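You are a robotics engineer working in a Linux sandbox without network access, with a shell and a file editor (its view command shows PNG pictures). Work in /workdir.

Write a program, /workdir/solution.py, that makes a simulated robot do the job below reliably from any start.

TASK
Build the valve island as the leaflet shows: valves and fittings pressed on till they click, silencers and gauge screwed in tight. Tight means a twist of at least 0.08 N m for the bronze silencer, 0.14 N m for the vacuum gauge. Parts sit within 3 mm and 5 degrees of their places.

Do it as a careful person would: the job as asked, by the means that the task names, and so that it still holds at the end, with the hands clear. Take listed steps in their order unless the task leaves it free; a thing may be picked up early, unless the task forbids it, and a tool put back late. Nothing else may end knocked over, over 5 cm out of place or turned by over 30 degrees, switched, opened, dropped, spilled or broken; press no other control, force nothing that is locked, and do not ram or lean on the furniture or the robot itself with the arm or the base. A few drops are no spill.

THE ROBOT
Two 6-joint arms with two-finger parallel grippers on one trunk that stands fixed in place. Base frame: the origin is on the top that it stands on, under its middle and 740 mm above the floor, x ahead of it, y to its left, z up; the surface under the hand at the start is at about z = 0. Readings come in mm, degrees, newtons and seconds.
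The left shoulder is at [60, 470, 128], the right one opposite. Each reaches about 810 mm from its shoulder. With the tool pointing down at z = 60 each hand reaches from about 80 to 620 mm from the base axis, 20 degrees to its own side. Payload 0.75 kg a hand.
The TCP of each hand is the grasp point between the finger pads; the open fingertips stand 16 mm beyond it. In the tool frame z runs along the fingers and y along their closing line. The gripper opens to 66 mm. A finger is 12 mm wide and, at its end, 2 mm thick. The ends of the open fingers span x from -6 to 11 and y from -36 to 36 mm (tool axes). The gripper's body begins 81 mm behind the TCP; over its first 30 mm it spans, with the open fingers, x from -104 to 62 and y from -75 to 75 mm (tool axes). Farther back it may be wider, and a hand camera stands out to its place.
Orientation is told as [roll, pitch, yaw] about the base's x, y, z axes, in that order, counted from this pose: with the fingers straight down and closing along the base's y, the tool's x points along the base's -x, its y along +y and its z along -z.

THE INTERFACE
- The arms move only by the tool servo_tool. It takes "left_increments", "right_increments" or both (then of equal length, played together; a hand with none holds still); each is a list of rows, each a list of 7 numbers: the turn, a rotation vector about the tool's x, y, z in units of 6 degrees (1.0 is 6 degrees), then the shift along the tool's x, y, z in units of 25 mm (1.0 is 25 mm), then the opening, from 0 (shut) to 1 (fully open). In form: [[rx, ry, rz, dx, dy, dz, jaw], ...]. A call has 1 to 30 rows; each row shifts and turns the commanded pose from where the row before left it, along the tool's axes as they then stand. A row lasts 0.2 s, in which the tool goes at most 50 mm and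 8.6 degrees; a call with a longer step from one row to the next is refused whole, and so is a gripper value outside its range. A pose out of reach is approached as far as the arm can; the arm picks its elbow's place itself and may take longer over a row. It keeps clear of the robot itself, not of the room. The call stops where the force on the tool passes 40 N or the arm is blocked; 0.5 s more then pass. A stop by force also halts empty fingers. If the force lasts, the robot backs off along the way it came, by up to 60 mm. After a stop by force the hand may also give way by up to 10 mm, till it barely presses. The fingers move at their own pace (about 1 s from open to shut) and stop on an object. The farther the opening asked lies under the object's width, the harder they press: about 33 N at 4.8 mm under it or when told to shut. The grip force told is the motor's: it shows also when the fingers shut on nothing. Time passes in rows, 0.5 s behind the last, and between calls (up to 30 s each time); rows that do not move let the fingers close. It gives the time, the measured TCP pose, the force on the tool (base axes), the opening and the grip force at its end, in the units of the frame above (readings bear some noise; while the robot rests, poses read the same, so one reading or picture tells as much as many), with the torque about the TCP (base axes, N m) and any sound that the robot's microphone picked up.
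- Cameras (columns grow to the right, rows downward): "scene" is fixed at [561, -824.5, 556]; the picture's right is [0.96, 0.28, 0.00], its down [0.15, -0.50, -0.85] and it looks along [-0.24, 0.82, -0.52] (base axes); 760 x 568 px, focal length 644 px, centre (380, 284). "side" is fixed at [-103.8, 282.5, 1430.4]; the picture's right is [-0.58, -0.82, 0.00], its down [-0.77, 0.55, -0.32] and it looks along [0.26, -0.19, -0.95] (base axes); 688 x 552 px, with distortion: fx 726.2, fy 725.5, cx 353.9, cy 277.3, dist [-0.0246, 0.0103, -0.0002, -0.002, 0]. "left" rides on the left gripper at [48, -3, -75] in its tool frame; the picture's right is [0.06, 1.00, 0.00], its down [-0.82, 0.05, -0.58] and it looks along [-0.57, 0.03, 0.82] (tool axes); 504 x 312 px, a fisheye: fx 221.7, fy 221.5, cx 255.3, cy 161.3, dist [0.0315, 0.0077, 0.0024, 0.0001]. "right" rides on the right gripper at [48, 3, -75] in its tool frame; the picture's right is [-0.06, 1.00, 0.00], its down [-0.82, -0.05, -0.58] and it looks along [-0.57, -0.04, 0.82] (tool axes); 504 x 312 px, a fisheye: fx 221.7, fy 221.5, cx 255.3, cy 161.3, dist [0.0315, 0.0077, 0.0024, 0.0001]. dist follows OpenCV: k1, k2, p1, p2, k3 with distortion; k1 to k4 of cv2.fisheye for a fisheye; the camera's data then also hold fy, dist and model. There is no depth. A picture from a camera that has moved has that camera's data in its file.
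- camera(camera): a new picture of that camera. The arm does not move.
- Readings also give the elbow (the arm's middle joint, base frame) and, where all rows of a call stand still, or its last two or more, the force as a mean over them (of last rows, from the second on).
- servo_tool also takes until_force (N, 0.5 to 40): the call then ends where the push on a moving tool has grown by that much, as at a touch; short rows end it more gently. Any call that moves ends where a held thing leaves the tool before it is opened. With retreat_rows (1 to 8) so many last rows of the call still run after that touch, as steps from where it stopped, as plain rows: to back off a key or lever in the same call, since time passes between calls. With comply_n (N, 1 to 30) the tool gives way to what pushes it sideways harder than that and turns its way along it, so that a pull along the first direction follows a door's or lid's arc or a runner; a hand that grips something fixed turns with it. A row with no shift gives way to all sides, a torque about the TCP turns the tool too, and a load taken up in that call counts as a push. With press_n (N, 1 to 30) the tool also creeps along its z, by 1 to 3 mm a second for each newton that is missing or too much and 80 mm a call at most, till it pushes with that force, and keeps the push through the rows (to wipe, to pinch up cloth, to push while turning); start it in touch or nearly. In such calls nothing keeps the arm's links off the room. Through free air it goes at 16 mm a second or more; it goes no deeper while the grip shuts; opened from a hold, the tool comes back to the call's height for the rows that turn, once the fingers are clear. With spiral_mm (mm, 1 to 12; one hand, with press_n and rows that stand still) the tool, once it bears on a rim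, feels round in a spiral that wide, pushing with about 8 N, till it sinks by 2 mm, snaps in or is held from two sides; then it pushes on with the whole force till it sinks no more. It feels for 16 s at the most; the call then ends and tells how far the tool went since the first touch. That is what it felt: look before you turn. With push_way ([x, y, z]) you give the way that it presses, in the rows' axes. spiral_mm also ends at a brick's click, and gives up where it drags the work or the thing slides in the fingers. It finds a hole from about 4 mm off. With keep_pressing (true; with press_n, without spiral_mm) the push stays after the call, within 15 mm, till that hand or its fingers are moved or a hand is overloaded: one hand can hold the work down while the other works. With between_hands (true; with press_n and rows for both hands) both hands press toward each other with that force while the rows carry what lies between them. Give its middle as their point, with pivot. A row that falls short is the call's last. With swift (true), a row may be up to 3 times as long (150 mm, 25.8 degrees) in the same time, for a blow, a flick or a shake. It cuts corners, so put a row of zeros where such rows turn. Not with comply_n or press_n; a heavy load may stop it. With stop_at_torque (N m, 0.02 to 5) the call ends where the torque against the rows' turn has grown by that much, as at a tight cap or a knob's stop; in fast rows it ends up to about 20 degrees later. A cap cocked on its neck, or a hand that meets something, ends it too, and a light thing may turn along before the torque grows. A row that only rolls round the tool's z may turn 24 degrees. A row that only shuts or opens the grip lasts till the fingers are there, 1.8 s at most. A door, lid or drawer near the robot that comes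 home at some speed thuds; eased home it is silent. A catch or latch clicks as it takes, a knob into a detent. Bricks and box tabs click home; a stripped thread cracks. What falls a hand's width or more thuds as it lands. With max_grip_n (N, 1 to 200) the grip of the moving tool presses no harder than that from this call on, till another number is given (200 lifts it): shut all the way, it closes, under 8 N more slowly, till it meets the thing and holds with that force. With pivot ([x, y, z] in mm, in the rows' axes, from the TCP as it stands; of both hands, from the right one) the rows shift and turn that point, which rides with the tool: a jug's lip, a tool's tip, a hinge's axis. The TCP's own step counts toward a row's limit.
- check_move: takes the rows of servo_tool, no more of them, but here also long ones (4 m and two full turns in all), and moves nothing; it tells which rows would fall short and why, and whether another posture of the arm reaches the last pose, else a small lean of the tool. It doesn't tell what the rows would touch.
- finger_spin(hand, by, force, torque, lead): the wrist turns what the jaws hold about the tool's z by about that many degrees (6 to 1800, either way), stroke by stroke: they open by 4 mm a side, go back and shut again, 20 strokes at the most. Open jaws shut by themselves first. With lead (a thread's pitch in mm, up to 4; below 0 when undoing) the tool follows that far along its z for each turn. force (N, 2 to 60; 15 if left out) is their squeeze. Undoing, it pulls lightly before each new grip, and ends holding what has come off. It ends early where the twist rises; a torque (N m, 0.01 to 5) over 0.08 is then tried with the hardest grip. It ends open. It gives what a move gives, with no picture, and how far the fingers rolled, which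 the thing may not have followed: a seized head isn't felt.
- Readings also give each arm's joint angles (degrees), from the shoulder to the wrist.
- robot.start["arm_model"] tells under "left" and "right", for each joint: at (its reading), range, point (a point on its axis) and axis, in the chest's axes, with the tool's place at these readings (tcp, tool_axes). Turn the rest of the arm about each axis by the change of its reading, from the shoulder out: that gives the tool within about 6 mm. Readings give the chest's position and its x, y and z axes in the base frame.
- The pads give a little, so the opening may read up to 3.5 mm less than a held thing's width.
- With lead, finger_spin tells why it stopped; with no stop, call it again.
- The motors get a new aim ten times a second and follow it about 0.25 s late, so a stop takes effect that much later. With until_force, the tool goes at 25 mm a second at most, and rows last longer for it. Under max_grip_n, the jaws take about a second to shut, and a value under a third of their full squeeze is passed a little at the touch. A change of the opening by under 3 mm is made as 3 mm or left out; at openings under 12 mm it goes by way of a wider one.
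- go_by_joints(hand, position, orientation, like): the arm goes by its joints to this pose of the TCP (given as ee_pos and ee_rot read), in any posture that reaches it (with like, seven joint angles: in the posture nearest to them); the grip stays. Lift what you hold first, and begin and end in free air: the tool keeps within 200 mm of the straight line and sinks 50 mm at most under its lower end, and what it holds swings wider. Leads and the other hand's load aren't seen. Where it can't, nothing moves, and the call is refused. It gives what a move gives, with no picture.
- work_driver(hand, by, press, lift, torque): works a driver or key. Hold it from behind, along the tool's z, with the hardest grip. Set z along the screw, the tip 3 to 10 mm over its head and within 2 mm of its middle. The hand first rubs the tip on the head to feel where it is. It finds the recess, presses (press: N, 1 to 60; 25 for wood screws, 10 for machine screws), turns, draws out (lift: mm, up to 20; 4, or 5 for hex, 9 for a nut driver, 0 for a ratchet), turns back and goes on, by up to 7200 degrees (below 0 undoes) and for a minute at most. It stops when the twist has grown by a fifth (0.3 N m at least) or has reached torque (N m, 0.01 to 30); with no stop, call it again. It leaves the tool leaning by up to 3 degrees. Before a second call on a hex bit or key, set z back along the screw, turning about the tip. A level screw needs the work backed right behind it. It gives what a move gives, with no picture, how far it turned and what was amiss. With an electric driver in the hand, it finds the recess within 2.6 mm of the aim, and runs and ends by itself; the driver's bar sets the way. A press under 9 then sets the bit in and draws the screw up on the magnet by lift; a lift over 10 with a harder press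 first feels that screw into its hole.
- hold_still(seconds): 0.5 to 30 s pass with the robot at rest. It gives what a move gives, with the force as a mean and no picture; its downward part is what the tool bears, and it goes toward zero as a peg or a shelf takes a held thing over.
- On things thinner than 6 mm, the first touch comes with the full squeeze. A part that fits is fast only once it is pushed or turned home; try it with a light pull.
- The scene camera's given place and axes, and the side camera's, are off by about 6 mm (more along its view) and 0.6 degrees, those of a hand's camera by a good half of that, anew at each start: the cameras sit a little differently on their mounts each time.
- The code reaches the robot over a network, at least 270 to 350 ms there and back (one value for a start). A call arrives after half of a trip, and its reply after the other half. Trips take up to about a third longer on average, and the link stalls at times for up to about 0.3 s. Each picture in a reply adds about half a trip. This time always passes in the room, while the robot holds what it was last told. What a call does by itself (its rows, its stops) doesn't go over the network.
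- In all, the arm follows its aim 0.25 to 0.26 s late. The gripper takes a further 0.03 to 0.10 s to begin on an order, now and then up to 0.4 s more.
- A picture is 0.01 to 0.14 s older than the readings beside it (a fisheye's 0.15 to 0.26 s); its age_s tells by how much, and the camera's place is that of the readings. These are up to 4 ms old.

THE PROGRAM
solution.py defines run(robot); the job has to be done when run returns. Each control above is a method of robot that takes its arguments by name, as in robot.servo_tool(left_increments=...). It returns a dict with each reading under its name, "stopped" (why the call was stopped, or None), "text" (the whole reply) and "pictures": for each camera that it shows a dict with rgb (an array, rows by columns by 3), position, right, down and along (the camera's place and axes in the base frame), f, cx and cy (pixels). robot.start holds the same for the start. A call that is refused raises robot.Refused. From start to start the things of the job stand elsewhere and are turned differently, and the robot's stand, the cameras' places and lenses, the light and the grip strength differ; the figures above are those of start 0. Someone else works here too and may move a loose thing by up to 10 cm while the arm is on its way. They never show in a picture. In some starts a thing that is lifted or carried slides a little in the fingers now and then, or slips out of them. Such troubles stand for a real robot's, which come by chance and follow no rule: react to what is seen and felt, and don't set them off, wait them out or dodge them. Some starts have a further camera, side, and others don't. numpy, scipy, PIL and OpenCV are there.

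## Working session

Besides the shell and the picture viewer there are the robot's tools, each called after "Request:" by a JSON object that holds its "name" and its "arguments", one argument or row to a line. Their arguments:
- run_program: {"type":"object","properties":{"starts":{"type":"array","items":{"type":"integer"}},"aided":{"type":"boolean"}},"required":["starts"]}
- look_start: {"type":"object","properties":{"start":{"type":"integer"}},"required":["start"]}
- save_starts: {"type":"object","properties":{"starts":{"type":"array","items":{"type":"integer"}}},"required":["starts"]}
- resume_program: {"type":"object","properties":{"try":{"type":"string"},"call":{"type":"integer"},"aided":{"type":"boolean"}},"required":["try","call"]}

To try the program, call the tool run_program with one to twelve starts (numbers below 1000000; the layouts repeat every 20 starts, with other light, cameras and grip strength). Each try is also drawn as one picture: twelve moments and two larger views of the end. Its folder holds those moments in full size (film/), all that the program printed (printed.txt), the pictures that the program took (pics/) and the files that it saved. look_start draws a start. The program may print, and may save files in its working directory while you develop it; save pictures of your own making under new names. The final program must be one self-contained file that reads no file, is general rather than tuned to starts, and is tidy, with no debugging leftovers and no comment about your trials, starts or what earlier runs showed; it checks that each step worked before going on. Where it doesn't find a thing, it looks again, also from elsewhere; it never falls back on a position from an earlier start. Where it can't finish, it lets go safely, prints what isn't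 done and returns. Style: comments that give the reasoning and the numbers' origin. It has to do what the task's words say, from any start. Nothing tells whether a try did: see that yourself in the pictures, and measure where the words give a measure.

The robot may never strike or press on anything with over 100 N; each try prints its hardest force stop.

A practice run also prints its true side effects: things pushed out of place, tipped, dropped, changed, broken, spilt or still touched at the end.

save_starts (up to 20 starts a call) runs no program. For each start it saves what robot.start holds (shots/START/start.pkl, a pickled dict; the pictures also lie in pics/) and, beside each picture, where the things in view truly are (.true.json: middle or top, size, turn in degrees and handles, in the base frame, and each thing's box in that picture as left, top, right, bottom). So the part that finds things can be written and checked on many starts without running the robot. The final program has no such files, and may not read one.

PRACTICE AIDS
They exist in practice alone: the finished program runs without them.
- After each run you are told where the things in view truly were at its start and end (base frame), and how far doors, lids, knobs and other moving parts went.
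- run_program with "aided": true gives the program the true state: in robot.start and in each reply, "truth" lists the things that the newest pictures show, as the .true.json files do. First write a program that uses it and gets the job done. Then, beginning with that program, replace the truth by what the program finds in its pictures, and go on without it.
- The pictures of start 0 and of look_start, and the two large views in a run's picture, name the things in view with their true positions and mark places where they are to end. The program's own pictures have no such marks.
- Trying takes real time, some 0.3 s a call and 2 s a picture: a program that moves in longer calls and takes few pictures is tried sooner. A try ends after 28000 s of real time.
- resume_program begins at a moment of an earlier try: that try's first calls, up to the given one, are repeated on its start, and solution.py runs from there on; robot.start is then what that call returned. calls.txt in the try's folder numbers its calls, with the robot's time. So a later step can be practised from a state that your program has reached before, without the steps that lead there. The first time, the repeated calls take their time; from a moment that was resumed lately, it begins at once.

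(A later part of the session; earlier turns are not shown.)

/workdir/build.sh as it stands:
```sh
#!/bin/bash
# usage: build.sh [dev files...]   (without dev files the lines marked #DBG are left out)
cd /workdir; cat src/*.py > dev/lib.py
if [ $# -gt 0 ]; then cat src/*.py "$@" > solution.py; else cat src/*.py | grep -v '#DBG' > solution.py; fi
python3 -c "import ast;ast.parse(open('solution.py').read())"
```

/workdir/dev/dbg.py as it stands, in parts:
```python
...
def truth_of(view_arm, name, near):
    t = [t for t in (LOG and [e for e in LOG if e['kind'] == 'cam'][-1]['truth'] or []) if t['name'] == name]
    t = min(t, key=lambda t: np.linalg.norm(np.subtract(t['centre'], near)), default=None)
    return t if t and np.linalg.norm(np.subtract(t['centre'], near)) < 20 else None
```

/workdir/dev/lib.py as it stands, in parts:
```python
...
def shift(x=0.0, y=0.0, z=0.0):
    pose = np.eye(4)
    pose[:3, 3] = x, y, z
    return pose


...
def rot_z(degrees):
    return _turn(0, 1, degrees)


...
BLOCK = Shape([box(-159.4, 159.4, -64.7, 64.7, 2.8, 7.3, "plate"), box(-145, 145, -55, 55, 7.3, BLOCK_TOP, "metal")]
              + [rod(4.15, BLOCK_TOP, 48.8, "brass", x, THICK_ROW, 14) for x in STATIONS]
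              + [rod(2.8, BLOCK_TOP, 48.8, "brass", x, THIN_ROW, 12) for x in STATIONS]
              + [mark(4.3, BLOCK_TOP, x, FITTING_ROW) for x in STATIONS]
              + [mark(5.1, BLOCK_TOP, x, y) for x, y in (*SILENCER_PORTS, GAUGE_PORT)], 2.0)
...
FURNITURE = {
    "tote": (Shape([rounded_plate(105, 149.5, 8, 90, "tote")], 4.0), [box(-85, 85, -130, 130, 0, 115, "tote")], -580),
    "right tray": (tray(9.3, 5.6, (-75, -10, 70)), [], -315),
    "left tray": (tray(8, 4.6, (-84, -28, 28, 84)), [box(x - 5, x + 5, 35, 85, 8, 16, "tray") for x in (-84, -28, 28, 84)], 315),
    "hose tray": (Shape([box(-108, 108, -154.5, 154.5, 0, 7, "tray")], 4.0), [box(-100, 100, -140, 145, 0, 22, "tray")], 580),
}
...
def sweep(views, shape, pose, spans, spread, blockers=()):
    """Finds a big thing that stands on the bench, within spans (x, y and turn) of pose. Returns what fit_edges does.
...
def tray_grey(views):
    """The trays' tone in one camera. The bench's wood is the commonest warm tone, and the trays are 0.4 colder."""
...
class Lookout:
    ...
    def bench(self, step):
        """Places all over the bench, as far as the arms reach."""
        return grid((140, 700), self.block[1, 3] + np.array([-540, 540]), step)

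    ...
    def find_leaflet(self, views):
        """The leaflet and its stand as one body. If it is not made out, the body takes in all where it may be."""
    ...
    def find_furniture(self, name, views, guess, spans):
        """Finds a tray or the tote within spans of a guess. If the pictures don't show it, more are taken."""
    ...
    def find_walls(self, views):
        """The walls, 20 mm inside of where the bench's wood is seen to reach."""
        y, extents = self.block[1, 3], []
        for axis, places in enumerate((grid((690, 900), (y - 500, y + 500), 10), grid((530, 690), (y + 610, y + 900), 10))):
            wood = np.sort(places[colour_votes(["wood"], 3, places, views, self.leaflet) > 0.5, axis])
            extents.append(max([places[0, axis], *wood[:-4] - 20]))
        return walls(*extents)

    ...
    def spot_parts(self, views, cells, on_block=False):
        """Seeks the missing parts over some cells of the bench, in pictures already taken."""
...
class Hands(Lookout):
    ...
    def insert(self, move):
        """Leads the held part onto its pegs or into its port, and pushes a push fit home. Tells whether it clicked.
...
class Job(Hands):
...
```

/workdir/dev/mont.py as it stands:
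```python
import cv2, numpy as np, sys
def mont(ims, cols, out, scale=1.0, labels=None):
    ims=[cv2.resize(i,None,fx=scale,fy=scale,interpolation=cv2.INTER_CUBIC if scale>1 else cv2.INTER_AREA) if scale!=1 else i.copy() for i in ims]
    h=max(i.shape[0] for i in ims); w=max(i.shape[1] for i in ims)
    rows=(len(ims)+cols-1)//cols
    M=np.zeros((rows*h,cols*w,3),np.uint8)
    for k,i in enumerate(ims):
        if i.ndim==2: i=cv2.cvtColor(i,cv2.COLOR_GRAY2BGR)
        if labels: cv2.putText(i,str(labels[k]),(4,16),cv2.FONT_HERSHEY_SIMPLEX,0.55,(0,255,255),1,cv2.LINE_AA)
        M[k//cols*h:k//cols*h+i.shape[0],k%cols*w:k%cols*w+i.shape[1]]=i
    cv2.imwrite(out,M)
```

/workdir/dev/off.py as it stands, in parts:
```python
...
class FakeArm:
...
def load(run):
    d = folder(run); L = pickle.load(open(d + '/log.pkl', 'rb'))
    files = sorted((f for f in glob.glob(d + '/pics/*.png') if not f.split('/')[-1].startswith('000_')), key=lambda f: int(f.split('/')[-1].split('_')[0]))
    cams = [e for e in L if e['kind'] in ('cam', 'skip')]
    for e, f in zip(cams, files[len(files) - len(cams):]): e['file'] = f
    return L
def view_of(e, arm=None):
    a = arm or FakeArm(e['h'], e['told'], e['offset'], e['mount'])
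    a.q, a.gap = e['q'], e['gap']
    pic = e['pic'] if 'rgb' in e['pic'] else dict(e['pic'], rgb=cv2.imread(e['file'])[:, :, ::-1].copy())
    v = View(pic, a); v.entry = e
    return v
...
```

```bash
cd /workdir && cat > tmp/q5.py <<'E'
# offline replay of the survey's analysis: memory and results
import sys; sys.path.insert(0,'dev')
from off import *
import resource, io, contextlib
def rss(t): print(t, resource.getrusage(resource.RUSAGE_SELF).ru_maxrss//1024,'MB peak', round(time.process_time()),'s',flush=True)
rss('import')
run=sys.argv[1]
L=load(run); cams=[e for e in L if e['kind']=='cam']
last={h:[e for e in cams if e['h']==h][-1] for h in ('left','right')}
arms={h:FakeArm(h,e['told'],e['offset'].copy(),e['mount'].copy()) for h,e in last.items()}
use=[e for e in cams if 'find_block' in e['tag'] or 'look_over_bench' in e['tag']]
V=[view_of(e,arms[e['h']]) for e in use]; rss('views %d'%len(V))
j=Job.__new__(Job); j.arms=[arms['left'],arms['right']]; j.parts=[]; j.furniture={}; j.walls=[]; j.unseen=0.0; j.leaflet=[]
j.block=[e for e in cams if 'look_over_bench' in e['tag']][0]['block']
sweep(V[:1],BLOCK,j.block,(150,250,30),(15,15,15,6,6,6)); rss('sweep')
j.leaflet=[j.find_leaflet(V[:24])]; rss('leaflet')
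for arm in j.arms: arm.grey=tray_grey([v for v in V if v.arm is arm])
rss('grey')
for name in FURNITURE: j.find_furniture(name,V,shift(360,j.block[1,3]+FURNITURE[name][2])@rot_z(-90),(60,60,14))
rss('furniture')
j.walls=j.find_walls(V); rss('walls')
j.spot_parts(V,j.bench(4)); rss('spot')
E
python3 tmp/q5.py 021_start43; grep spotted runs/021_start43/printed.txt
```

```text
import 156 MB peak 1 s
views 66 163 MB peak 2 s
sweep 246 MB peak 4 s
  leaflet 0.93 [520.92  -3.72   3.49]
leaflet 246 MB peak 5 s
grey 246 MB peak 6 s
  furniture tote 0.78 [ 361.05 -592.46   -1.39  -89.72]
  furniture right tray 0.68 [ 356.47 -344.13   -1.17  -88.88]
  furniture left tray 0.68 [369.66 297.39   0.53 -90.13]
  furniture hose tray 0.84 [362.68 564.27  -0.61 -90.2 ]
furniture 246 MB peak 13 s
walls 253 MB peak 14 s
  spotted valve seal [428.5  213.23  18.99] 1.39
  spotted valve seal [429.06 268.62  19.37] 1.39
  spotted valve seal [429.92 324.25  20.03] 1.28
  spotted valve seal [430.45 380.43  18.63] 1.27
  spotted solenoid valve [ 428.15 -352.07   18.21] 1.08
  spotted solenoid valve [ 513.09 -327.74   13.4 ] 1.08
  spotted solenoid valve [ 216.46 -360.36   16.19] 1.04
  spotted solenoid valve [ 212.42 -266.1    15.87] 0.99
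  spotted push-in fitting [335.88 199.84  16.96] 0.92
  spotted push-in fitting [295.84 445.82   7.47] 0.89
  spotted push-in fitting [237.02 441.3    8.58] 0.85
  spotted push-in fitting [246.9  171.18   7.25] 0.84
  spotted bronze silencer [ 375.43 -432.44   16.73] 0.94
  spotted bronze silencer [ 423.43 -233.83   17.03] 0.88
  spotted vacuum gauge [ 519.37 -423.37   19.5 ] 0.96
spot 362 MB peak 28 s
  spotted valve seal [428.52 213.23  18.98] 1.39
  spotted valve seal [429.06 268.62  19.37] 1.39
  spotted valve seal [429.92 324.25  20.03] 1.28
  spotted valve seal [430.45 380.43  18.63] 1.27
  spotted solenoid valve [ 428.15 -352.07   18.21] 1.08
  spotted solenoid valve [ 513.09 -327.74   13.4 ] 1.08
  spotted solenoid valve [ 216.45 -360.37   16.19] 1.05
  spotted solenoid valve [ 212.4  -266.05   15.84] 0.99
  spotted push-in fitting [295.92 445.76   7.4 ] 0.92
  spotted push-in fitting [335.99 199.87  16.74] 0.91
  spotted push-in fitting [236.96 441.34   8.98] 0.85
  spotted push-in fitting [246.9  171.18   7.25] 0.84
  spotted bronze silencer [ 375.43 -432.44   16.77] 0.93
  spotted bronze silencer [ 423.43 -233.83   17.03] 0.88
  spotted vacuum gauge [ 519.36 -423.32   19.45] 0.95
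```

```bash
cd /workdir && cat > dev/e22.py <<'E'
CAP[0]=3600
def _true(name):
    old=getattr(Job,name)
    def new(self, part, *a):
        try: old(self, part, *a)
        finally:
            t=truth_of(None, part.kind.name, part.middle)
            if t: print('    TRUE', name, t['centre'], 'tilt', t.get('tilt',0))
    setattr(Job,name,new)
_true('glance'); _true('inspect')
E
./build.sh dev/dbg.py dev/e22.py
```

```text
(no output)
```

Request:
{"name": "run_program", "arguments": {
  "starts": [52,53,54,55,56,57,58,59,60,61],
  "aided": true
}}

```text
start 52: the program ran to its end; ended at 2331 s after 1255 calls; force stops 0; side effects: none; picture: runs/022_start52/film.png
truly, at the start (base frame, mm): manifold block middle [395.0, -56.0, 25.0], turned -83.0 degrees; valve seal middle [409.0, 340.0, 18.0], turned -88.0 degrees; valve seal middle [411.0, 284.0, 18.0], turned -88.0 degrees; valve seal middle [413.0, 228.0, 18.0], turned -88.0 degrees; valve seal middle [416.0, 172.0, 18.0], turned -88.0 degrees; solenoid valve middle [373.0, -472.0, 19.0], turned -176.0 degrees; push-in fitting middle [485.0, 347.0, 10.0], turned -37.0 degrees; solenoid valve middle [377.0, -308.0, 19.0], turned 68.0 degrees; push-in fitting middle [245.0, 181.0, 16.0], turned 103.0 degrees; solenoid valve middle [459.0, -483.0, 19.0], turned -86.0 degrees; push-in fitting middle [247.0, 243.0, 16.0], turned 97.0 degrees; solenoid valve middle [224.0, -351.0, 18.0], turned -176.0 degrees; push-in fitting middle [468.0, 155.0, 16.0], turned 127.0 degrees; bronze silencer middle [482.0, -309.0, 18.0], turned -42.0 degrees; bronze silencer middle [225.0, -485.0, 10.0], turned 21.0 degrees; vacuum gauge middle [221.0, -280.0, 19.0], turned -141.0 degrees
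truly, at the end (base frame, mm): manifold block middle [395.0, -56.0, 25.0], turned -83.0 degrees; valve seal middle [409.0, -32.0, 37.0], turned -83.0 degrees; valve seal middle [421.0, -120.0, 37.0], turned -83.0 degrees; valve seal middle [404.0, 12.0, 37.0], turned -83.0 degrees; valve seal middle [415.0, -75.0, 37.0], turned -83.0 degrees; solenoid valve middle [421.0, -120.0, 66.0], turned -83.0 degrees; push-in fitting middle [351.0, 5.0, 41.0], turned -140.0 degrees; solenoid valve middle [410.0, -32.0, 66.0], turned -83.0 degrees; push-in fitting middle [367.0, -126.0, 41.0], turned 160.0 degrees; solenoid valve middle [404.0, 12.0, 66.0], turned -83.0 degrees; push-in fitting middle [362.0, -82.0, 41.0], turned -176.0 degrees; solenoid valve middle [415.0, -76.0, 66.0], turned -83.0 degrees; push-in fitting middle [356.0, -39.0, 41.0], turned 119.0 degrees; bronze silencer middle [407.0, 68.0, 50.0], turned 82.0 degrees; bronze silencer middle [352.0, 61.0, 50.0], turned 128.0 degrees; vacuum gauge middle [410.0, -177.0, 48.0], turned -126.0 degrees

start 53: the program ran to its end; ended at 2240 s after 1239 calls; force stops 0; side effects: none; picture: runs/022_start53/film.png
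truly, at the start (base frame, mm): manifold block middle [410.0, -23.0, 25.0], turned -89.0 degrees; valve seal middle [415.0, 388.0, 18.0], turned -87.0 degrees; valve seal middle [418.0, 332.0, 18.0], turned -87.0 degrees; valve seal middle [420.0, 276.0, 18.0], turned -87.0 degrees; valve seal middle [423.0, 220.0, 18.0], turned -87.0 degrees; solenoid valve middle [499.0, -285.0, 19.0], turned -7.0 degrees; push-in fitting middle [352.0, 221.0, 16.0], turned 32.0 degrees; solenoid valve middle [370.0, -289.0, 19.0], turned -136.0 degrees; push-in fitting middle [430.0, 177.0, 10.0], turned -89.0 degrees; solenoid valve middle [278.0, -240.0, 19.0], turned 96.0 degrees; push-in fitting middle [476.0, 372.0, 16.0], turned -142.0 degrees; solenoid valve middle [270.0, -312.0, 19.0], turned -117.0 degrees; push-in fitting middle [194.0, 284.0, 8.0], turned -39.0 degrees; bronze silencer middle [373.0, -454.0, 14.0], turned 145.0 degrees; bronze silencer middle [535.0, -390.0, 10.0], turned -8.0 degrees; vacuum gauge middle [224.0, -401.0, 21.0], turned -52.0 degrees
truly, at the end (base frame, mm): manifold block middle [409.0, -23.0, 25.0], turned -89.0 degrees; valve seal middle [427.0, 44.0, 37.0], turned -88.0 degrees; valve seal middle [427.0, 0.0, 37.0], turned -88.0 degrees; valve seal middle [429.0, -88.0, 37.0], turned 92.0 degrees; valve seal middle [428.0, -45.0, 37.0], turned -88.0 degrees; solenoid valve middle [427.0, 0.0, 66.0], turned -89.0 degrees; push-in fitting middle [373.0, -1.0, 41.0], turned 179.0 degrees; solenoid valve middle [426.0, 44.0, 66.0], turned -89.0 degrees; push-in fitting middle [372.0, 43.0, 41.0], turned -149.0 degrees; solenoid valve middle [428.0, -45.0, 66.0], turned -89.0 degrees; push-in fitting middle [374.0, -45.0, 41.0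], turned -165.0 degrees; solenoid valve middle [429.0, -89.0, 66.0], turned -89.0 degrees; push-in fitting middle [375.0, -89.0, 41.0], turned 111.0 degrees; bronze silencer middle [435.0, 100.0, 50.0], turned 110.0 degrees; bronze silencer middle [379.0, 99.0, 50.0], turned -60.0 degrees; vacuum gauge middle [412.0, -145.0, 48.0], turned -46.0 degrees

start 54: the program ran to its end; ended at 2372 s after 1246 calls; force stops 0; side effects: none; picture: runs/022_start54/film.png
truly, at the start (base frame, mm): manifold block middle [358.0, 32.0, 25.0], turned -82.0 degrees; valve seal middle [408.0, 450.0, 18.0], turned -85.0 degrees; valve seal middle [412.0, 394.0, 18.0], turned -85.0 degrees; valve seal middle [417.0, 338.0, 18.0], turned -85.0 degrees; valve seal middle [421.0, 282.0, 18.0], turned -85.0 degrees; solenoid valve middle [372.0, -189.0, 19.0], turned 67.0 degrees; push-in fitting middle [273.0, 385.0, 16.0], turned 104.0 degrees; solenoid valve middle [637.0, -334.0, 11.0], turned -174.0 degrees; push-in fitting middle [466.0, 378.0, 16.0], turned 179.0 degrees; solenoid valve middle [523.0, -233.0, 16.0], turned 0.0 degrees; push-in fitting middle [342.0, 299.0, 16.0], turned 25.0 degrees; solenoid valve middle [231.0, -247.0, 18.0], turned -180.0 degrees; push-in fitting middle [362.0, 265.0, 16.0], turned -116.0 degrees; bronze silencer middle [310.0, -237.0, 18.0], turned 80.0 degrees; bronze silencer middle [483.0, -420.0, 10.0], turned -84.0 degrees; vacuum gauge middle [381.0, -352.0, 29.0], turned -84.0 degrees
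truly, at the end (base frame, mm): manifold block middle [357.0, 32.0, 25.0], turned -82.0 degrees; valve seal middle [366.0, 100.0, 37.0], turned -83.0 degrees; valve seal middle [379.0, 13.0, 37.0], turned -81.0 degrees; valve seal middle [372.0, 57.0, 37.0], turned -81.0 degrees; valve seal middle [385.0, -31.0, 37.0], turned -82.0 degrees; solenoid valve middle [385.0, -31.0, 66.0], turned -82.0 degrees; push-in fitting middle [312.0, 92.0, 41.0], turned 150.0 degrees; solenoid valve middle [379.0, 13.0, 66.0], turned -82.0 degrees; push-in fitting middle [331.0, -38.0, 41.0], turned 175.0 degrees; solenoid valve middle [372.0, 56.0, 66.0], turned -82.0 degrees; push-in fitting middle [325.0, 5.0, 41.0], turned -177.0 degrees; solenoid valve middle [366.0, 100.0, 66.0], turned -82.0 degrees; push-in fitting middle [319.0, 49.0, 41.0], turned -167.0 degrees; bronze silencer middle [368.0, 157.0, 50.0], turned -70.0 degrees; bronze silencer middle [312.0, 149.0, 50.0], turned -37.0 degrees; vacuum gauge middle [375.0, -89.0, 48.0], turned -96.0 degrees

start 55: the program ran to its end; ended at 2121 s after 1150 calls; force stops 0; side effects: none; picture: runs/022_start55/film.png
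truly, at the start (base frame, mm): manifold block middle [412.0, -75.0, 25.0], turned -88.0 degrees; valve seal middle [430.0, 333.0, 18.0], turned -90.0 degrees; valve seal middle [430.0, 277.0, 18.0], turned -90.0 degrees; valve seal middle [430.0, 221.0, 18.0], turned -90.0 degrees; valve seal middle [430.0, 165.0, 18.0], turned -90.0 degrees; solenoid valve middle [466.0, -325.0, 19.0], turned -39.0 degrees; push-in fitting middle [351.0, 381.0, 10.0], turned 72.0 degrees; solenoid valve middle [239.0, -469.0, 19.0], turned 180.0 degrees; push-in fitting middle [376.0, 332.0, 16.0], turned -55.0 degrees; solenoid valve middle [287.0, -296.0, 19.0], turned -53.0 degrees; push-in fitting middle [244.0, 242.0, 16.0], turned 93.0 degrees; solenoid valve middle [495.0, -390.0, 19.0], turned 28.0 degrees; push-in fitting middle [539.0, 252.0, 8.0], turned -131.0 degrees; bronze silencer middle [263.0, -352.0, 18.0], turned -14.0 degrees; bronze silencer middle [356.0, -292.0, 18.0], turned -27.0 degrees; vacuum gauge middle [372.0, -479.0, 29.0], turned 106.0 degrees
truly, at the end (base frame, mm): manifold block middle [412.0, -75.0, 25.0], turned -88.0 degrees; valve seal middle [428.0, -9.0, 37.0], turned 92.0 degrees; valve seal middle [431.0, -97.0, 37.0], turned 92.0 degrees; valve seal middle [429.0, -52.0, 37.0], turned -88.0 degrees; valve seal middle [433.0, -140.0, 37.0], turned -88.0 degrees; solenoid valve middle [429.0, -52.0, 66.0], turned -88.0 degrees; push-in fitting middle [379.0, -142.0, 41.0], turned 133.0 degrees; solenoid valve middle [428.0, -8.0, 66.0], turned -87.0 degrees; push-in fitting middle [374.0, -10.0, 41.0], turned -134.0 degrees; solenoid valve middle [433.0, -140.0, 66.0], turned -88.0 degrees; push-in fitting middle [377.0, -98.0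, 41.0], turned 116.0 degrees; solenoid valve middle [431.0, -96.0, 66.0], turned -88.0 degrees; push-in fitting middle [375.0, -54.0, 41.0], turned 83.0 degrees; bronze silencer middle [379.0, 46.0, 50.0], turned 108.0 degrees; bronze silencer middle [435.0, 48.0, 50.0], turned 74.0 degrees; vacuum gauge middle [417.0, -197.0, 48.0], turned 165.0 degrees

start 56: the program ran to its end; ended at 2122 s after 1197 calls; force stops 0; side effects: none; picture: runs/022_start56/film.png
truly, at the start (base frame, mm): manifold block middle [399.0, -49.0, 25.0], turned -91.0 degrees; valve seal middle [413.0, 337.0, 18.0], turned -90.0 degrees; valve seal middle [413.0, 281.0, 18.0], turned -90.0 degrees; valve seal middle [413.0, 225.0, 18.0], turned -90.0 degrees; valve seal middle [412.0, 169.0, 18.0], turned -90.0 degrees; solenoid valve middle [228.0, -350.0, 19.0], turned 104.0 degrees; push-in fitting middle [265.0, 195.0, 16.0], turned 10.0 degrees; solenoid valve middle [540.0, -354.0, 11.0], turned -50.0 degrees; push-in fitting middle [277.0, 68.0, 8.0], turned -91.0 degrees; solenoid valve middle [419.0, -364.0, 19.0], turned 140.0 degrees; push-in fitting middle [231.0, 138.0, 16.0], turned 90.0 degrees; solenoid valve middle [347.0, -309.0, 19.0], turned -46.0 degrees; push-in fitting middle [259.0, 280.0, 16.0], turned 83.0 degrees; bronze silencer middle [285.0, -501.0, 10.0], turned 66.0 degrees; bronze silencer middle [387.0, -452.0, 18.0], turned -8.0 degrees; vacuum gauge middle [482.0, -450.0, 21.0], turned -44.0 degrees
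truly, at the end (base frame, mm): manifold block middle [399.0, -49.0, 25.0], turned -91.0 degrees; valve seal middle [416.0, -115.0, 37.0], turned 91.0 degrees; valve seal middle [418.0, 16.0, 37.0], turned -92.0 degrees; valve seal middle [417.0, -28.0, 37.0], turned -92.0 degrees; valve seal middle [416.0, -73.0, 37.0], turned -91.0 degrees; solenoid valve middle [415.0, -116.0, 66.0], turned -91.0 degrees; push-in fitting middle [362.0, -71.0, 41.0], turned 118.0 degrees; solenoid valve middle [416.0, -72.0, 66.0], turned -91.0 degrees; push-in fitting middle [364.0, 17.0, 41.0], turned 71.0 degrees; solenoid valve middle [418.0, 16.0, 66.0], turned -91.0 degrees; push-in fitting middle [361.0, -115.0, 41.0], turned 155.0 degrees; solenoid valve middle [417.0, -28.0, 66.0], turned -91.0 degrees; push-in fitting middle [363.0, -27.0, 41.0], turned -158.0 degrees; bronze silencer middle [373.0, 73.0, 50.0], turned -53.0 degrees; bronze silencer middle [429.0, 72.0, 50.0], turned -31.0 degrees; vacuum gauge middle [396.0, -171.0, 48.0], turned -41.0 degrees

start 57: the program ran to its end; ended at 2564 s after 1335 calls; force stops 0; side effects: none; picture: runs/022_start57/film.png
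truly, at the start (base frame, mm): manifold block middle [368.0, 95.0, 25.0], turned -95.0 degrees; valve seal middle [420.0, 497.0, 18.0], turned -91.0 degrees; valve seal middle [419.0, 441.0, 18.0], turned -91.0 degrees; valve seal middle [417.0, 385.0, 18.0], turned -91.0 degrees; valve seal middle [416.0, 329.0, 18.0], turned -91.0 degrees; solenoid valve middle [507.0, -231.0, 18.0], turned 0.0 degrees; push-in fitting middle [465.0, 329.0, 16.0], turned 71.0 degrees; solenoid valve middle [439.0, -327.0, 19.0], turned -57.0 degrees; push-in fitting middle [496.0, 454.0, 10.0], turned -4.0 degrees; solenoid valve middle [408.0, -199.0, 19.0], turned 150.0 degrees; push-in fitting middle [320.0, 349.0, 16.0], turned 67.0 degrees; solenoid valve middle [335.0, -258.0, 19.0], turned -47.0 degrees; push-in fitting middle [505.0, 346.0, 8.0], turned -37.0 degrees; bronze silencer middle [399.0, -97.0, 16.0], turned 13.0 degrees; bronze silencer middle [265.0, -158.0, 18.0], turned -119.0 degrees; vacuum gauge middle [262.0, -335.0, 29.0], turned 27.0 degrees
truly, at the end (base frame, mm): manifold block middle [368.0, 95.0, 25.0], turned -95.0 degrees; valve seal middle [384.0, 71.0, 37.0], turned -96.0 degrees; valve seal middle [380.0, 28.0, 37.0], turned -94.0 degrees; valve seal middle [388.0, 116.0, 37.0], turned -95.0 degrees; valve seal middle [391.0, 159.0, 37.0], turned -95.0 degrees; solenoid valve middle [380.0, 28.0, 66.0], turned -95.0 degrees; push-in fitting middle [326.0, 32.0, 41.0], turned -118.0 degrees; solenoid valve middle [387.0, 115.0, 66.0], turned -95.0 degrees; push-in fitting middle [330.0, 76.0, 41.0], turned -170.0 degrees; solenoid valve middle [391.0, 159.0, 66.0], turned -95.0 degrees; push-in fitting middle [337.0, 164.0, 41.0],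 turned 153.0 degrees; solenoid valve middle [384.0, 71.0, 66.0], turned -95.0 degrees; push-in fitting middle [334.0, 120.0, 41.0], turned 173.0 degrees; bronze silencer middle [350.0, 219.0, 50.0], turned 150.0 degrees; bronze silencer middle [406.0, 214.0, 50.0], turned -34.0 degrees; vacuum gauge middle [357.0, -26.0, 48.0], turned 65.0 degrees

start 58: the program ran to its end; ended at 2172 s after 1214 calls; force stops 0; side effects: none; picture: runs/022_start58/film.png
truly, at the start (base frame, mm): manifold block middle [396.0, -55.0, 25.0], turned -89.0 degrees; valve seal middle [430.0, 333.0, 18.0], turned -90.0 degrees; valve seal middle [430.0, 277.0, 18.0], turned -90.0 degrees; valve seal middle [430.0, 221.0, 18.0], turned -90.0 degrees; valve seal middle [430.0, 165.0, 18.0], turned -90.0 degrees; solenoid valve middle [458.0, -304.0, 19.0], turned -128.0 degrees; push-in fitting middle [376.0, 186.0, 16.0], turned -149.0 degrees; solenoid valve middle [265.0, -363.0, 19.0], turned -8.0 degrees; push-in fitting middle [253.0, 179.0, 16.0], turned 175.0 degrees; solenoid valve middle [411.0, -375.0, 19.0], turned 126.0 degrees; push-in fitting middle [329.0, 305.0, 16.0], turned 107.0 degrees; solenoid valve middle [547.0, -363.0, 11.0], turned -156.0 degrees; push-in fitting middle [277.0, 252.0, 16.0], turned -53.0 degrees; bronze silencer middle [489.0, -443.0, 18.0], turned -149.0 degrees; bronze silencer middle [376.0, -454.0, 18.0], turned 116.0 degrees; vacuum gauge middle [267.0, -268.0, 29.0], turned 175.0 degrees
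truly, at the end (base frame, mm): manifold block middle [397.0, -55.0, 25.0], turned -89.0 degrees; valve seal middle [416.0, -120.0, 37.0], turned 93.0 degrees; valve seal middle [414.0, -32.0, 37.0], turned -87.0 degrees; valve seal middle [413.0, 12.0, 37.0], turned -89.0 degrees; valve seal middle [416.0, -77.0, 37.0], turned -89.0 degrees; solenoid valve middle [415.0, -77.0, 66.0], turned -89.0 degrees; push-in fitting middle [361.0, -78.0, 41.0], turned 151.0 degrees; solenoid valve middle [413.0, 11.0, 66.0], turned -89.0 degrees; push-in fitting middle [362.0, -122.0, 41.0], turned 163.0 degrees; solenoid valve middle [414.0, -34.0, 67.0], turned -89.0 degrees; push-in fitting middle [359.0, 10.0, 41.0], turned -104.0 degrees; solenoid valve middle [416.0, -121.0, 66.0], turned -89.0 degrees; push-in fitting middle [360.0, -34.0, 41.0], turned 76.0 degrees; bronze silencer middle [366.0, 66.0, 50.0], turned 96.0 degrees; bronze silencer middle [422.0, 68.0, 50.0], turned 105.0 degrees; vacuum gauge middle [399.0, -177.0, 48.0], turned -176.0 degrees

start 59: the program ran to its end; ended at 2687 s after 1420 calls; force stops 0; side effects: none; picture: runs/022_start59/film.png
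truly, at the start (base frame, mm): manifold block middle [363.0, 44.0, 25.0], turned -85.0 degrees; valve seal middle [414.0, 442.0, 18.0], turned -88.0 degrees; valve seal middle [415.0, 386.0, 18.0], turned -88.0 degrees; valve seal middle [417.0, 330.0, 18.0], turned -88.0 degrees; valve seal middle [419.0, 274.0, 18.0], turned -88.0 degrees; solenoid valve middle [234.0, -222.0, 18.0], turned 180.0 degrees; push-in fitting middle [483.0, 201.0, 8.0], turned -80.0 degrees; solenoid valve middle [508.0, -367.0, 18.0], turned 0.0 degrees; push-in fitting middle [210.0, 419.0, 9.0], turned -136.0 degrees; solenoid valve middle [285.0, -303.0, 19.0], turned -114.0 degrees; push-in fitting middle [250.0, 327.0, 16.0], turned -152.0 degrees; solenoid valve middle [416.0, -385.0, 19.0], turned -91.0 degrees; push-in fitting middle [176.0, 291.0, 8.0], turned 139.0 degrees; bronze silencer middle [284.0, -174.0, 18.0], turned 95.0 degrees; bronze silencer middle [511.0, -239.0, 14.0], turned -102.0 degrees; vacuum gauge middle [310.0, -386.0, 29.0], turned -107.0 degrees
truly, at the end (base frame, mm): manifold block middle [362.0, 44.0, 25.0], turned -85.0 degrees; valve seal middle [382.0, 24.0, 37.0], turned -86.0 degrees; valve seal middle [374.0, 111.0, 37.0], turned -87.0 degrees; valve seal middle [378.0, 68.0, 37.0], turned -85.0 degrees; valve seal middle [386.0, -20.0, 37.0], turned 95.0 degrees; solenoid valve middle [374.0, 112.0, 66.0], turned -85.0 degrees; push-in fitting middle [328.0, 19.0, 41.0], turned -172.0 degrees; solenoid valve middle [382.0, 24.0, 66.0], turned -85.0 degrees; push-in fitting middle [320.0, 107.0, 41.0], turned -114.0 degrees; solenoid valve middle [378.0, 67.0, 66.0], turned -85.0 degrees; push-in fitting middle [324.0, 63.0, 41.0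], turned 164.0 degrees; solenoid valve middle [386.0, -20.0, 66.0], turned -85.0 degrees; push-in fitting middle [332.0, -25.0, 41.0], turned -49.0 degrees; bronze silencer middle [323.0, 163.0, 50.0], turned 170.0 degrees; bronze silencer middle [379.0, 168.0, 50.0], turned -173.0 degrees; vacuum gauge middle [373.0, -77.0, 48.0], turned -136.0 degrees

start 60: the program ran to its end; ended at 2108 s after 1167 calls; force stops 0; side effects: none; picture: runs/022_start60/film.png
truly, at the start (base frame, mm): manifold block middle [401.0, 42.0, 25.0], turned -88.0 degrees; valve seal middle [430.0, 433.0, 18.0], turned -90.0 degrees; valve seal middle [430.0, 377.0, 18.0], turned -90.0 degrees; valve seal middle [430.0, 321.0, 18.0], turned -90.0 degrees; valve seal middle [430.0, 265.0, 18.0], turned -90.0 degrees; solenoid valve middle [386.0, -184.0, 19.0], turned 108.0 degrees; push-in fitting middle [524.0, 449.0, 8.0], turned -91.0 degrees; solenoid valve middle [509.0, -233.0, 18.0], turned 0.0 degrees; push-in fitting middle [482.0, 253.0, 16.0], turned 174.0 degrees; solenoid valve middle [255.0, -334.0, 19.0], turned 99.0 degrees; push-in fitting middle [486.0, 345.0, 16.0], turned -112.0 degrees; solenoid valve middle [216.0, -250.0, 15.0], turned -180.0 degrees; push-in fitting middle [257.0, 304.0, 16.0], turned -142.0 degrees; bronze silencer middle [240.0, -172.0, 18.0], turned 76.0 degrees; bronze silencer middle [304.0, -169.0, 18.0], turned 170.0 degrees; vacuum gauge middle [533.0, -373.0, 21.0], turned 90.0 degrees
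truly, at the end (base frame, mm): manifold block middle [401.0, 42.0, 25.0], turned -88.0 degrees; valve seal middle [417.0, 109.0, 37.0], turned -87.0 degrees; valve seal middle [419.0, 65.0, 37.0], turned -88.0 degrees; valve seal middle [420.0, 20.0, 37.0], turned -88.0 degrees; valve seal middle [422.0, -23.0, 37.0], turned -88.0 degrees; solenoid valve middle [420.0, 21.0, 66.0], turned -88.0 degrees; push-in fitting middle [364.0, 63.0, 41.0], turned -162.0 degrees; solenoid valve middle [422.0, -23.0, 66.0], turned -88.0 degrees; push-in fitting middle [362.0, 107.0, 41.0], turned 169.0 degrees; solenoid valve middle [416.0, 109.0, 66.0], turned -87.0 degrees; push-in fitting middle [366.0, 19.0, 41.0], turned -174.0 degrees; solenoid valve middle [418.0, 65.0, 66.0], turned -88.0 degrees; push-in fitting middle [368.0, -25.0, 41.0], turned -158.0 degrees; bronze silencer middle [368.0, 163.0, 50.0], turned 151.0 degrees; bronze silencer middle [424.0, 165.0, 50.0], turned -26.0 degrees; vacuum gauge middle [406.0, -80.0, 48.0], turned -161.0 degrees

start 61: the program ran to its end; ended at 2332 s after 1189 calls; force stops 0; side effects: none; picture: runs/022_start61/film.png
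truly, at the start (base frame, mm): manifold block middle [417.0, 73.0, 25.0], turned -91.0 degrees; valve seal middle [415.0, 490.0, 18.0], turned -87.0 degrees; valve seal middle [418.0, 435.0, 18.0], turned -87.0 degrees; valve seal middle [421.0, 379.0, 18.0], turned -87.0 degrees; valve seal middle [425.0, 323.0, 18.0], turned -87.0 degrees; solenoid valve middle [487.0, -238.0, 19.0], turned 62.0 degrees; push-in fitting middle [239.0, 319.0, 16.0], turned 80.0 degrees; solenoid valve middle [531.0, -348.0, 14.0], turned -17.0 degrees; push-in fitting middle [275.0, 422.0, 16.0], turned 30.0 degrees; solenoid valve middle [240.0, -346.0, 19.0], turned -90.0 degrees; push-in fitting middle [278.0, 488.0, 16.0], turned 9.0 degrees; solenoid valve middle [492.0, -167.0, 19.0], turned 2.0 degrees; push-in fitting middle [354.0, 333.0, 16.0], turned -163.0 degrees; bronze silencer middle [289.0, -214.0, 18.0], turned -17.0 degrees; bronze silencer middle [214.0, -184.0, 10.0], turned 166.0 degrees; vacuum gauge middle [417.0, -322.0, 29.0], turned 1.0 degrees
truly, at the end (base frame, mm): manifold block middle [417.0, 73.0, 25.0], turned -91.0 degrees; valve seal middle [435.0, 51.0, 37.0], turned -91.0 degrees; valve seal middle [436.0, 95.0, 37.0], turned -91.0 degrees; valve seal middle [434.0, 7.0, 37.0], turned -91.0 degrees; valve seal middle [437.0, 139.0, 37.0], turned -91.0 degrees; solenoid valve middle [436.0, 95.0, 66.0], turned -91.0 degrees; push-in fitting middle [382.0, 96.0, 41.0], turned -165.0 degrees; solenoid valve middle [434.0, 7.0, 66.0], turned -91.0 degrees; push-in fitting middle [383.0, 140.0, 41.0], turned 166.0 degrees; solenoid valve middle [437.0, 139.0, 66.0], turned -92.0 degrees; push-in fitting middle [381.0, 52.0, 41.0], turned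 -159.0 degrees; solenoid valve middle [435.0, 51.0, 66.0], turned -91.0 degrees; push-in fitting middle [380.0, 8.0, 41.0], turned -170.0 degrees; bronze silencer middle [392.0, 196.0, 50.0], turned -16.0 degrees; bronze silencer middle [448.0, 195.0, 50.0], turned 104.0 degrees; vacuum gauge middle [415.0, -49.0, 48.0], turned -17.0 degrees
```

```bash
cd /workdir; cp -r src tmp/src_022; for s in 52 53 54 55 56 57 58 59 60 61; do echo == $s snaps $(grep -c "heard.*snap" runs/022_start$s/printed.txt); grep -E "Trouble|STOP|Giving|Not done|built|Error|no click|cpu" runs/022_start$s/printed.txt | cut -c1-170; done; python3 tmp/check.py 022; cat runs/022_start*/printed.txt | grep "heard" | sed 's/[0-9.]*$//' | sort | uniq -c
```

```text
== 52 snaps 8
    no click [ 0.33  0.75  3.51 -0.05  0.31 -0.89]
Trouble: a solenoid valve is not on its seat.
The valve island is built.
cpu 296.457482907 clock 2330.4
== 53 snaps 8
Trouble: a solenoid valve is not right down.
The valve island is built.
cpu 286.356814175 clock 2239.5
== 54 snaps 8
Trouble: a push-in fitting has turned too far in the fingers.
The valve island is built.
cpu 298.85396792 clock 2371.4
== 55 snaps 8
Trouble: a push-in fitting is not where it was.
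The valve island is built.
cpu 279.632507739 clock 2120.6
== 56 snaps 8
The valve island is built.
cpu 238.691824492 clock 2121.4
== 57 snaps 8
Trouble: a solenoid valve is not where it was.
Trouble: the fingers met something beside a bronze silencer.
The valve island is built.
cpu 348.590877856 clock 2563.3
== 58 snaps 8
   STOP ['clock: 1075.3', 'stopped in row 5 (right hand): the held thing left the tool; the commanded pose is now the measured one'] [-1.8 -1.1 -1. ]
Trouble: the arm was stopped on its way.
   STOP ['clock: 1424.4', 'stopped in row 9 (left hand): the held thing left the tool; the commanded pose is now the measured one'] [0.4 0.3 0.6]
Trouble: the arm was stopped on its way.
The valve island is built.
cpu 257.716426276 clock 2172.2
== 59 snaps 8
    no click [-0.51  0.49  3.06 -0.56  9.38 -1.04]
Trouble: a solenoid valve is not on its seat.
Trouble: a solenoid valve is not where it was.
   STOP ['clock: 1613.2', 'stopped in row 11 (left hand): the held thing left the tool; the commanded pose is now the measured one'] [0.  0.7 0. ]
Trouble: the arm was stopped on its way.
   STOP ['clock: 1939.0', 'stopped in row 8 (right hand): the held thing left the tool; the commanded pose is now the measured one'] [ 0.  -0.2  0.2]
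Trouble: the arm was stopped on its way.
   STOP ['clock: 2108.7', 'stopped in row 13 (left hand): the held thing left the tool; the commanded pose is now the measured one'] [-1.3  1.7 -0.9]
Trouble: the arm was stopped on its way.
The valve island is built.
cpu 423.963152978 clock 2687.2
== 60 snaps 8
Trouble: the fingers met something beside a bronze silencer.
Trouble: the manifold block is not where it was.
The valve island is built.
cpu 263.637937492 clock 2107.4
== 61 snaps 8
The valve island is built.
cpu 289.574445329 clock 2332.0
022_start52 15 
022_start53 15 
022_start54 15 
022_start55 15 
022_start56 15 
022_start57 15 
022_start58 15 v1(xy 1.4 dz 1 tilt 4 yaw 0)
022_start59 15 
022_start60 15 
022_start61 15 
     79       heard snap in ['bear', 'push', 'insert'] 
      1       heard snap in ['relax', 'insert', 'bring'] 
```

View /workdir/runs/022_start58/film.png

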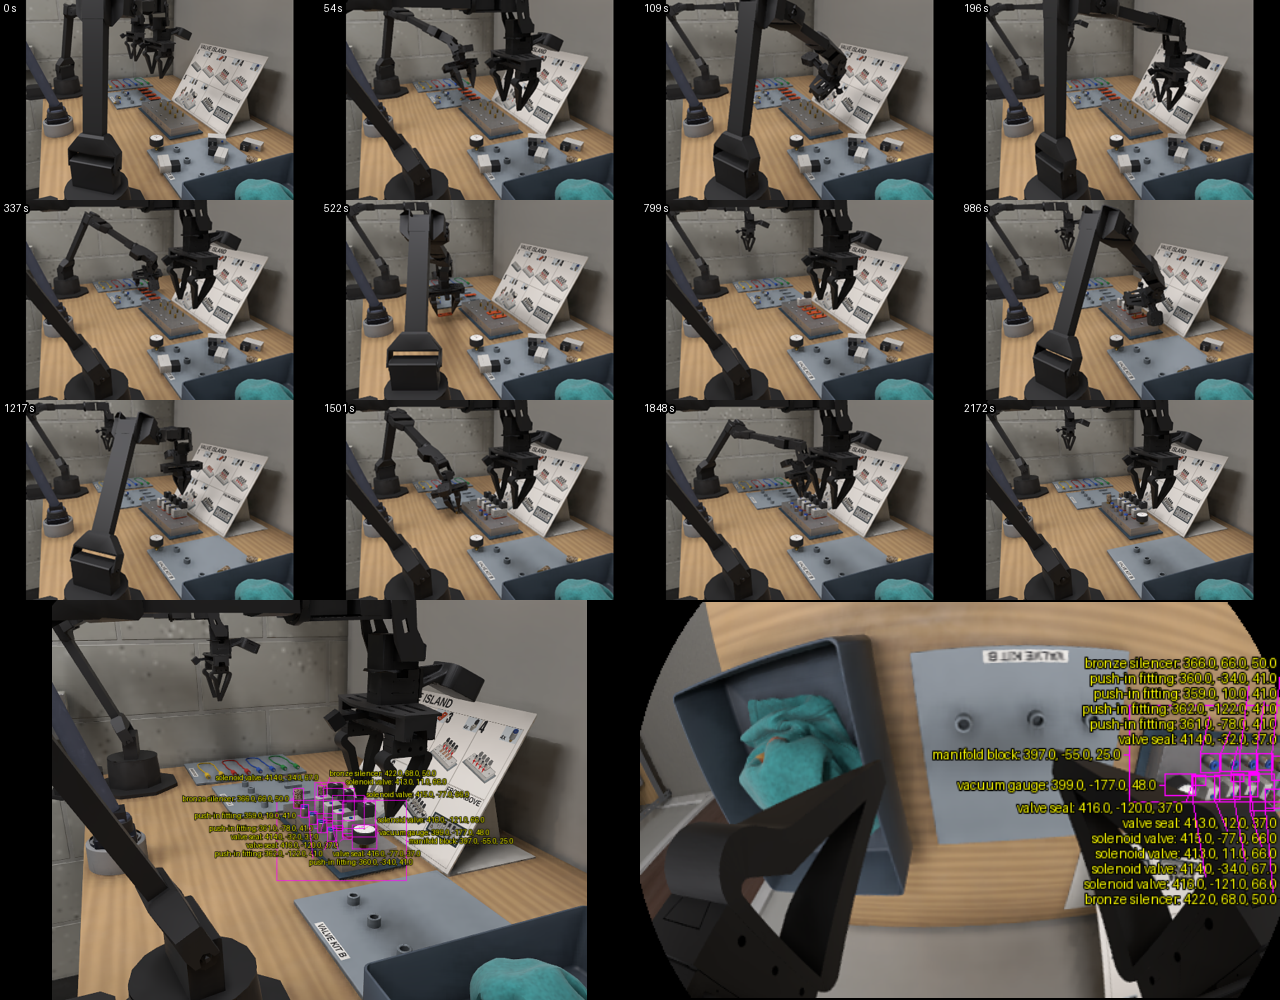

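```bash
cd /workdir && grep -n -A70 "MOVE solenoid valve 1 .* seat" runs/022_start58/printed.txt | grep -v "lower\|near" | cut -c1-150 | sed -n 1,56p; cat tmp/check.py
```

```text
187:MOVE solenoid valve 1 right seat cost 14.8 56.0 66.0 leans [40. 50.] t 809.3
188-    hover 1.07 1.3
189-      funnel [-0.38  0.35 -0.36] [ 0.06  0.23 -0.07]
194-    shut 55.2 56.0 [0.73 0.23 0.43]
195-    in hand 1.01 [0.02 0.02 0.34] tilt 0.9 55.2
196-    in hand 0.98 [ 0.41  0.11 -0.79] tilt 1.2 55.2
197-    block 0.7 [ 0.15  0.03  0.07 -0.02 -0.07 -0.03]
198-      funnel [ 0.69 -0.66 -0.7 ] [-0.23 -0.41  0.31]
201-    push 10 [ 0.9  -0.3   8.87] [1.5 2.2 4.8] set()
202-    push 15 [ 1.05 -1.02  7.34] [6.4 6.6 8.4] set()
203-    push 19 [ 0.92 -1.04  5.9 ] [ 8.   7.2 12.4] set()
204-    push 22 [ 0.81 -1.11  5.61] [ 8.7  8.7 14.5] set()
205-    push 25 [ 0.9  -1.16  5.51] [ 6.8  7.5 17.4] set()
206-    push 28 [ 1.06 -1.36  4.76] [ 6.3  5.5 19.7] set()
207-    push 31 [ 0.83 -1.78  4.14] [ 4.9  5.  22.2] set()
208-      heard snap in ['bear', 'push', 'insert'] 862.3
209-    push 34 [ 0.65 -2.35  0.96] [ 8.   7.7 23.7] {'snap'}
210-    block 0.81 [ 0.25 -0.48  0.05 -0.01  0.02  0.04]
211-    on seat solenoid valve 1 0.86 [1.4  0.52 0.85 0.31 1.55 0.12]
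212-    TRUE glance [414.0, -35.0, 67.0] tilt 5
213-  [call 463 pic 123]
214-PRESS solenoid valve 1 right cost 1.7 lean 10 t 867.8
215-      funnel [ 0.11  1.03 -0.63] [-0.09  0.39 -0.15]
218-    push 10 [ 0.01 -0.25  1.57] [ 1.8  2.6 10.1] set()
219-    push 15 [-0.4  -0.59  1.53] [ 1.   0.9 11.7] set()
220-    push 19 [-0.43 -0.35  1.5 ] [ 2.3  1.  17.2] set()
221-    push 22 [-0.28 -0.02  1.49] [ 4.9  7.  23.1] set()
222-    push 25 [-0.32 -0.01  1.41] [ 4.9  6.9 27.7] set()
223-  [call 482 pic 123]
224-    block 0.78 [ 0.25  0.14 -0.23  0.01  0.09 -0.15]
225-    on seat solenoid valve 2 0.76 [1.19 0.27 1.3  0.83 2.18 0.22]
226-    TRUE inspect [414.0, -35.0, 67.0] tilt 5
227-  [call 487 pic 125]
228-    examine solenoid valve 1.05 [ 459.5  -302.86   19.59] 1.1
230-MOVE solenoid valve 2 right seat cost 10.8 56.0 66.0 leans [41. 50.] t 928.4
231-    hover 1.03 1.0
232-      funnel [-0.2   0.23 -0.3 ] [-0.22  0.25 -0.52]
238-    shut 55.5 56.0 [0.47 0.06 0.29]
239-    in hand 0.96 [-0.79 -0.06  1.59] tilt 0.5 55.5
240-    in hand 1.0 [-1.58  0.05  0.32] tilt 1.5 55.2
241-    block 0.78 [ 0.34 -0.3  -0.28  0.01  0.03  0.04]
242-      funnel [-0.58  0.3  -0.7 ] [ 0.08 -0.25 -0.22]
245-    push 10 [ 0.35 -0.25  8.49] [1.2 0.9 5.4] set()
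246-    push 15 [ 0.24 -0.44  7.06] [5.1 5.  9.4] set()
247-    push 19 [ 0.1  -0.48  5.82] [ 5.1  2.8 13.8] set()
248-    push 22 [ 0.2  -0.55  5.46] [ 2.8  4.6 16.3] set()
249-    push 25 [ 0.25 -0.48  5.39] [ 5.4  5.9 18.4] set()
250-    push 28 [ 0.16 -0.51  5.11] [ 5.3  5.4 21.3] set()
251-      heard snap in ['bear', 'push', 'insert'] 985.2
252-    push 31 [ 0.01 -1.    1.3 ] [ 8.9  9.7 20.6] {'snap'}
253-    block 0.85 [ 0.12 -0.5  -0.01 -0.04  0.04  0.02]
254-    on seat solenoid valve 1 0.91 [ 1.38  0.97  1.24  0.98 -0.88 -0.74]
255-    TRUE glance [415.0, -77.0, 67.0] tilt 1
256-  [call 531 pic 132]
257-PRESS solenoid valve 2 right cost 0.5 lean 0 t 990.9
"""Seat errors of all parts on the block, from the last truth that shows each (aided runs)."""
import sys; sys.path.insert(0,'dev')
from off import *
def check(d):
    L=pickle.load(open(d+'/log.pkl','rb')); c=[e for e in L if e['kind']=='cam' and e['truth']]
    found={}
    for e in c:
        b=[t for t in e['truth'] if t['name']=='manifold block']
        if not b: continue
        B=shift(*b[0]['centre'][:2])@rot_z(b[0]['yaw'])
        for t in e['truth']:
            for k in KINDS:
                if k.name==t['name']:
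                    p=apply(inverse(B),t['centre'])
                    for n,s in enumerate(k.seats):
                        if distance(p,s[:3,3])<9 and t['foot_top_z'][0]<46: found[KINDS.index(k),n]=(p-s[:3,3],t.get('tilt',0),wrap(2*(t['yaw']-b[0]['yaw']))/2,t['centre'][2])
    out=[]
    for (k,n),(p,tilt,yaw,z) in sorted(found.items()):
        dz=z-(37,66,41,50,48)[k]; yaw=yaw*(k<2)
        if np.linalg.norm(p[:2])>1.9 or dz or tilt>1 or abs(yaw)>2: out.append('%s%d(xy %.1f dz %d tilt %d yaw %d)'%('svfSG'[k],n,np.linalg.norm(p[:2]),dz,tilt,yaw))
    print(d.split('/')[-1],len(found),' '.join(out))
for d in sorted(glob.glob('runs/%s_*/log.pkl'%sys.argv[1])): check(d[:-8])
```

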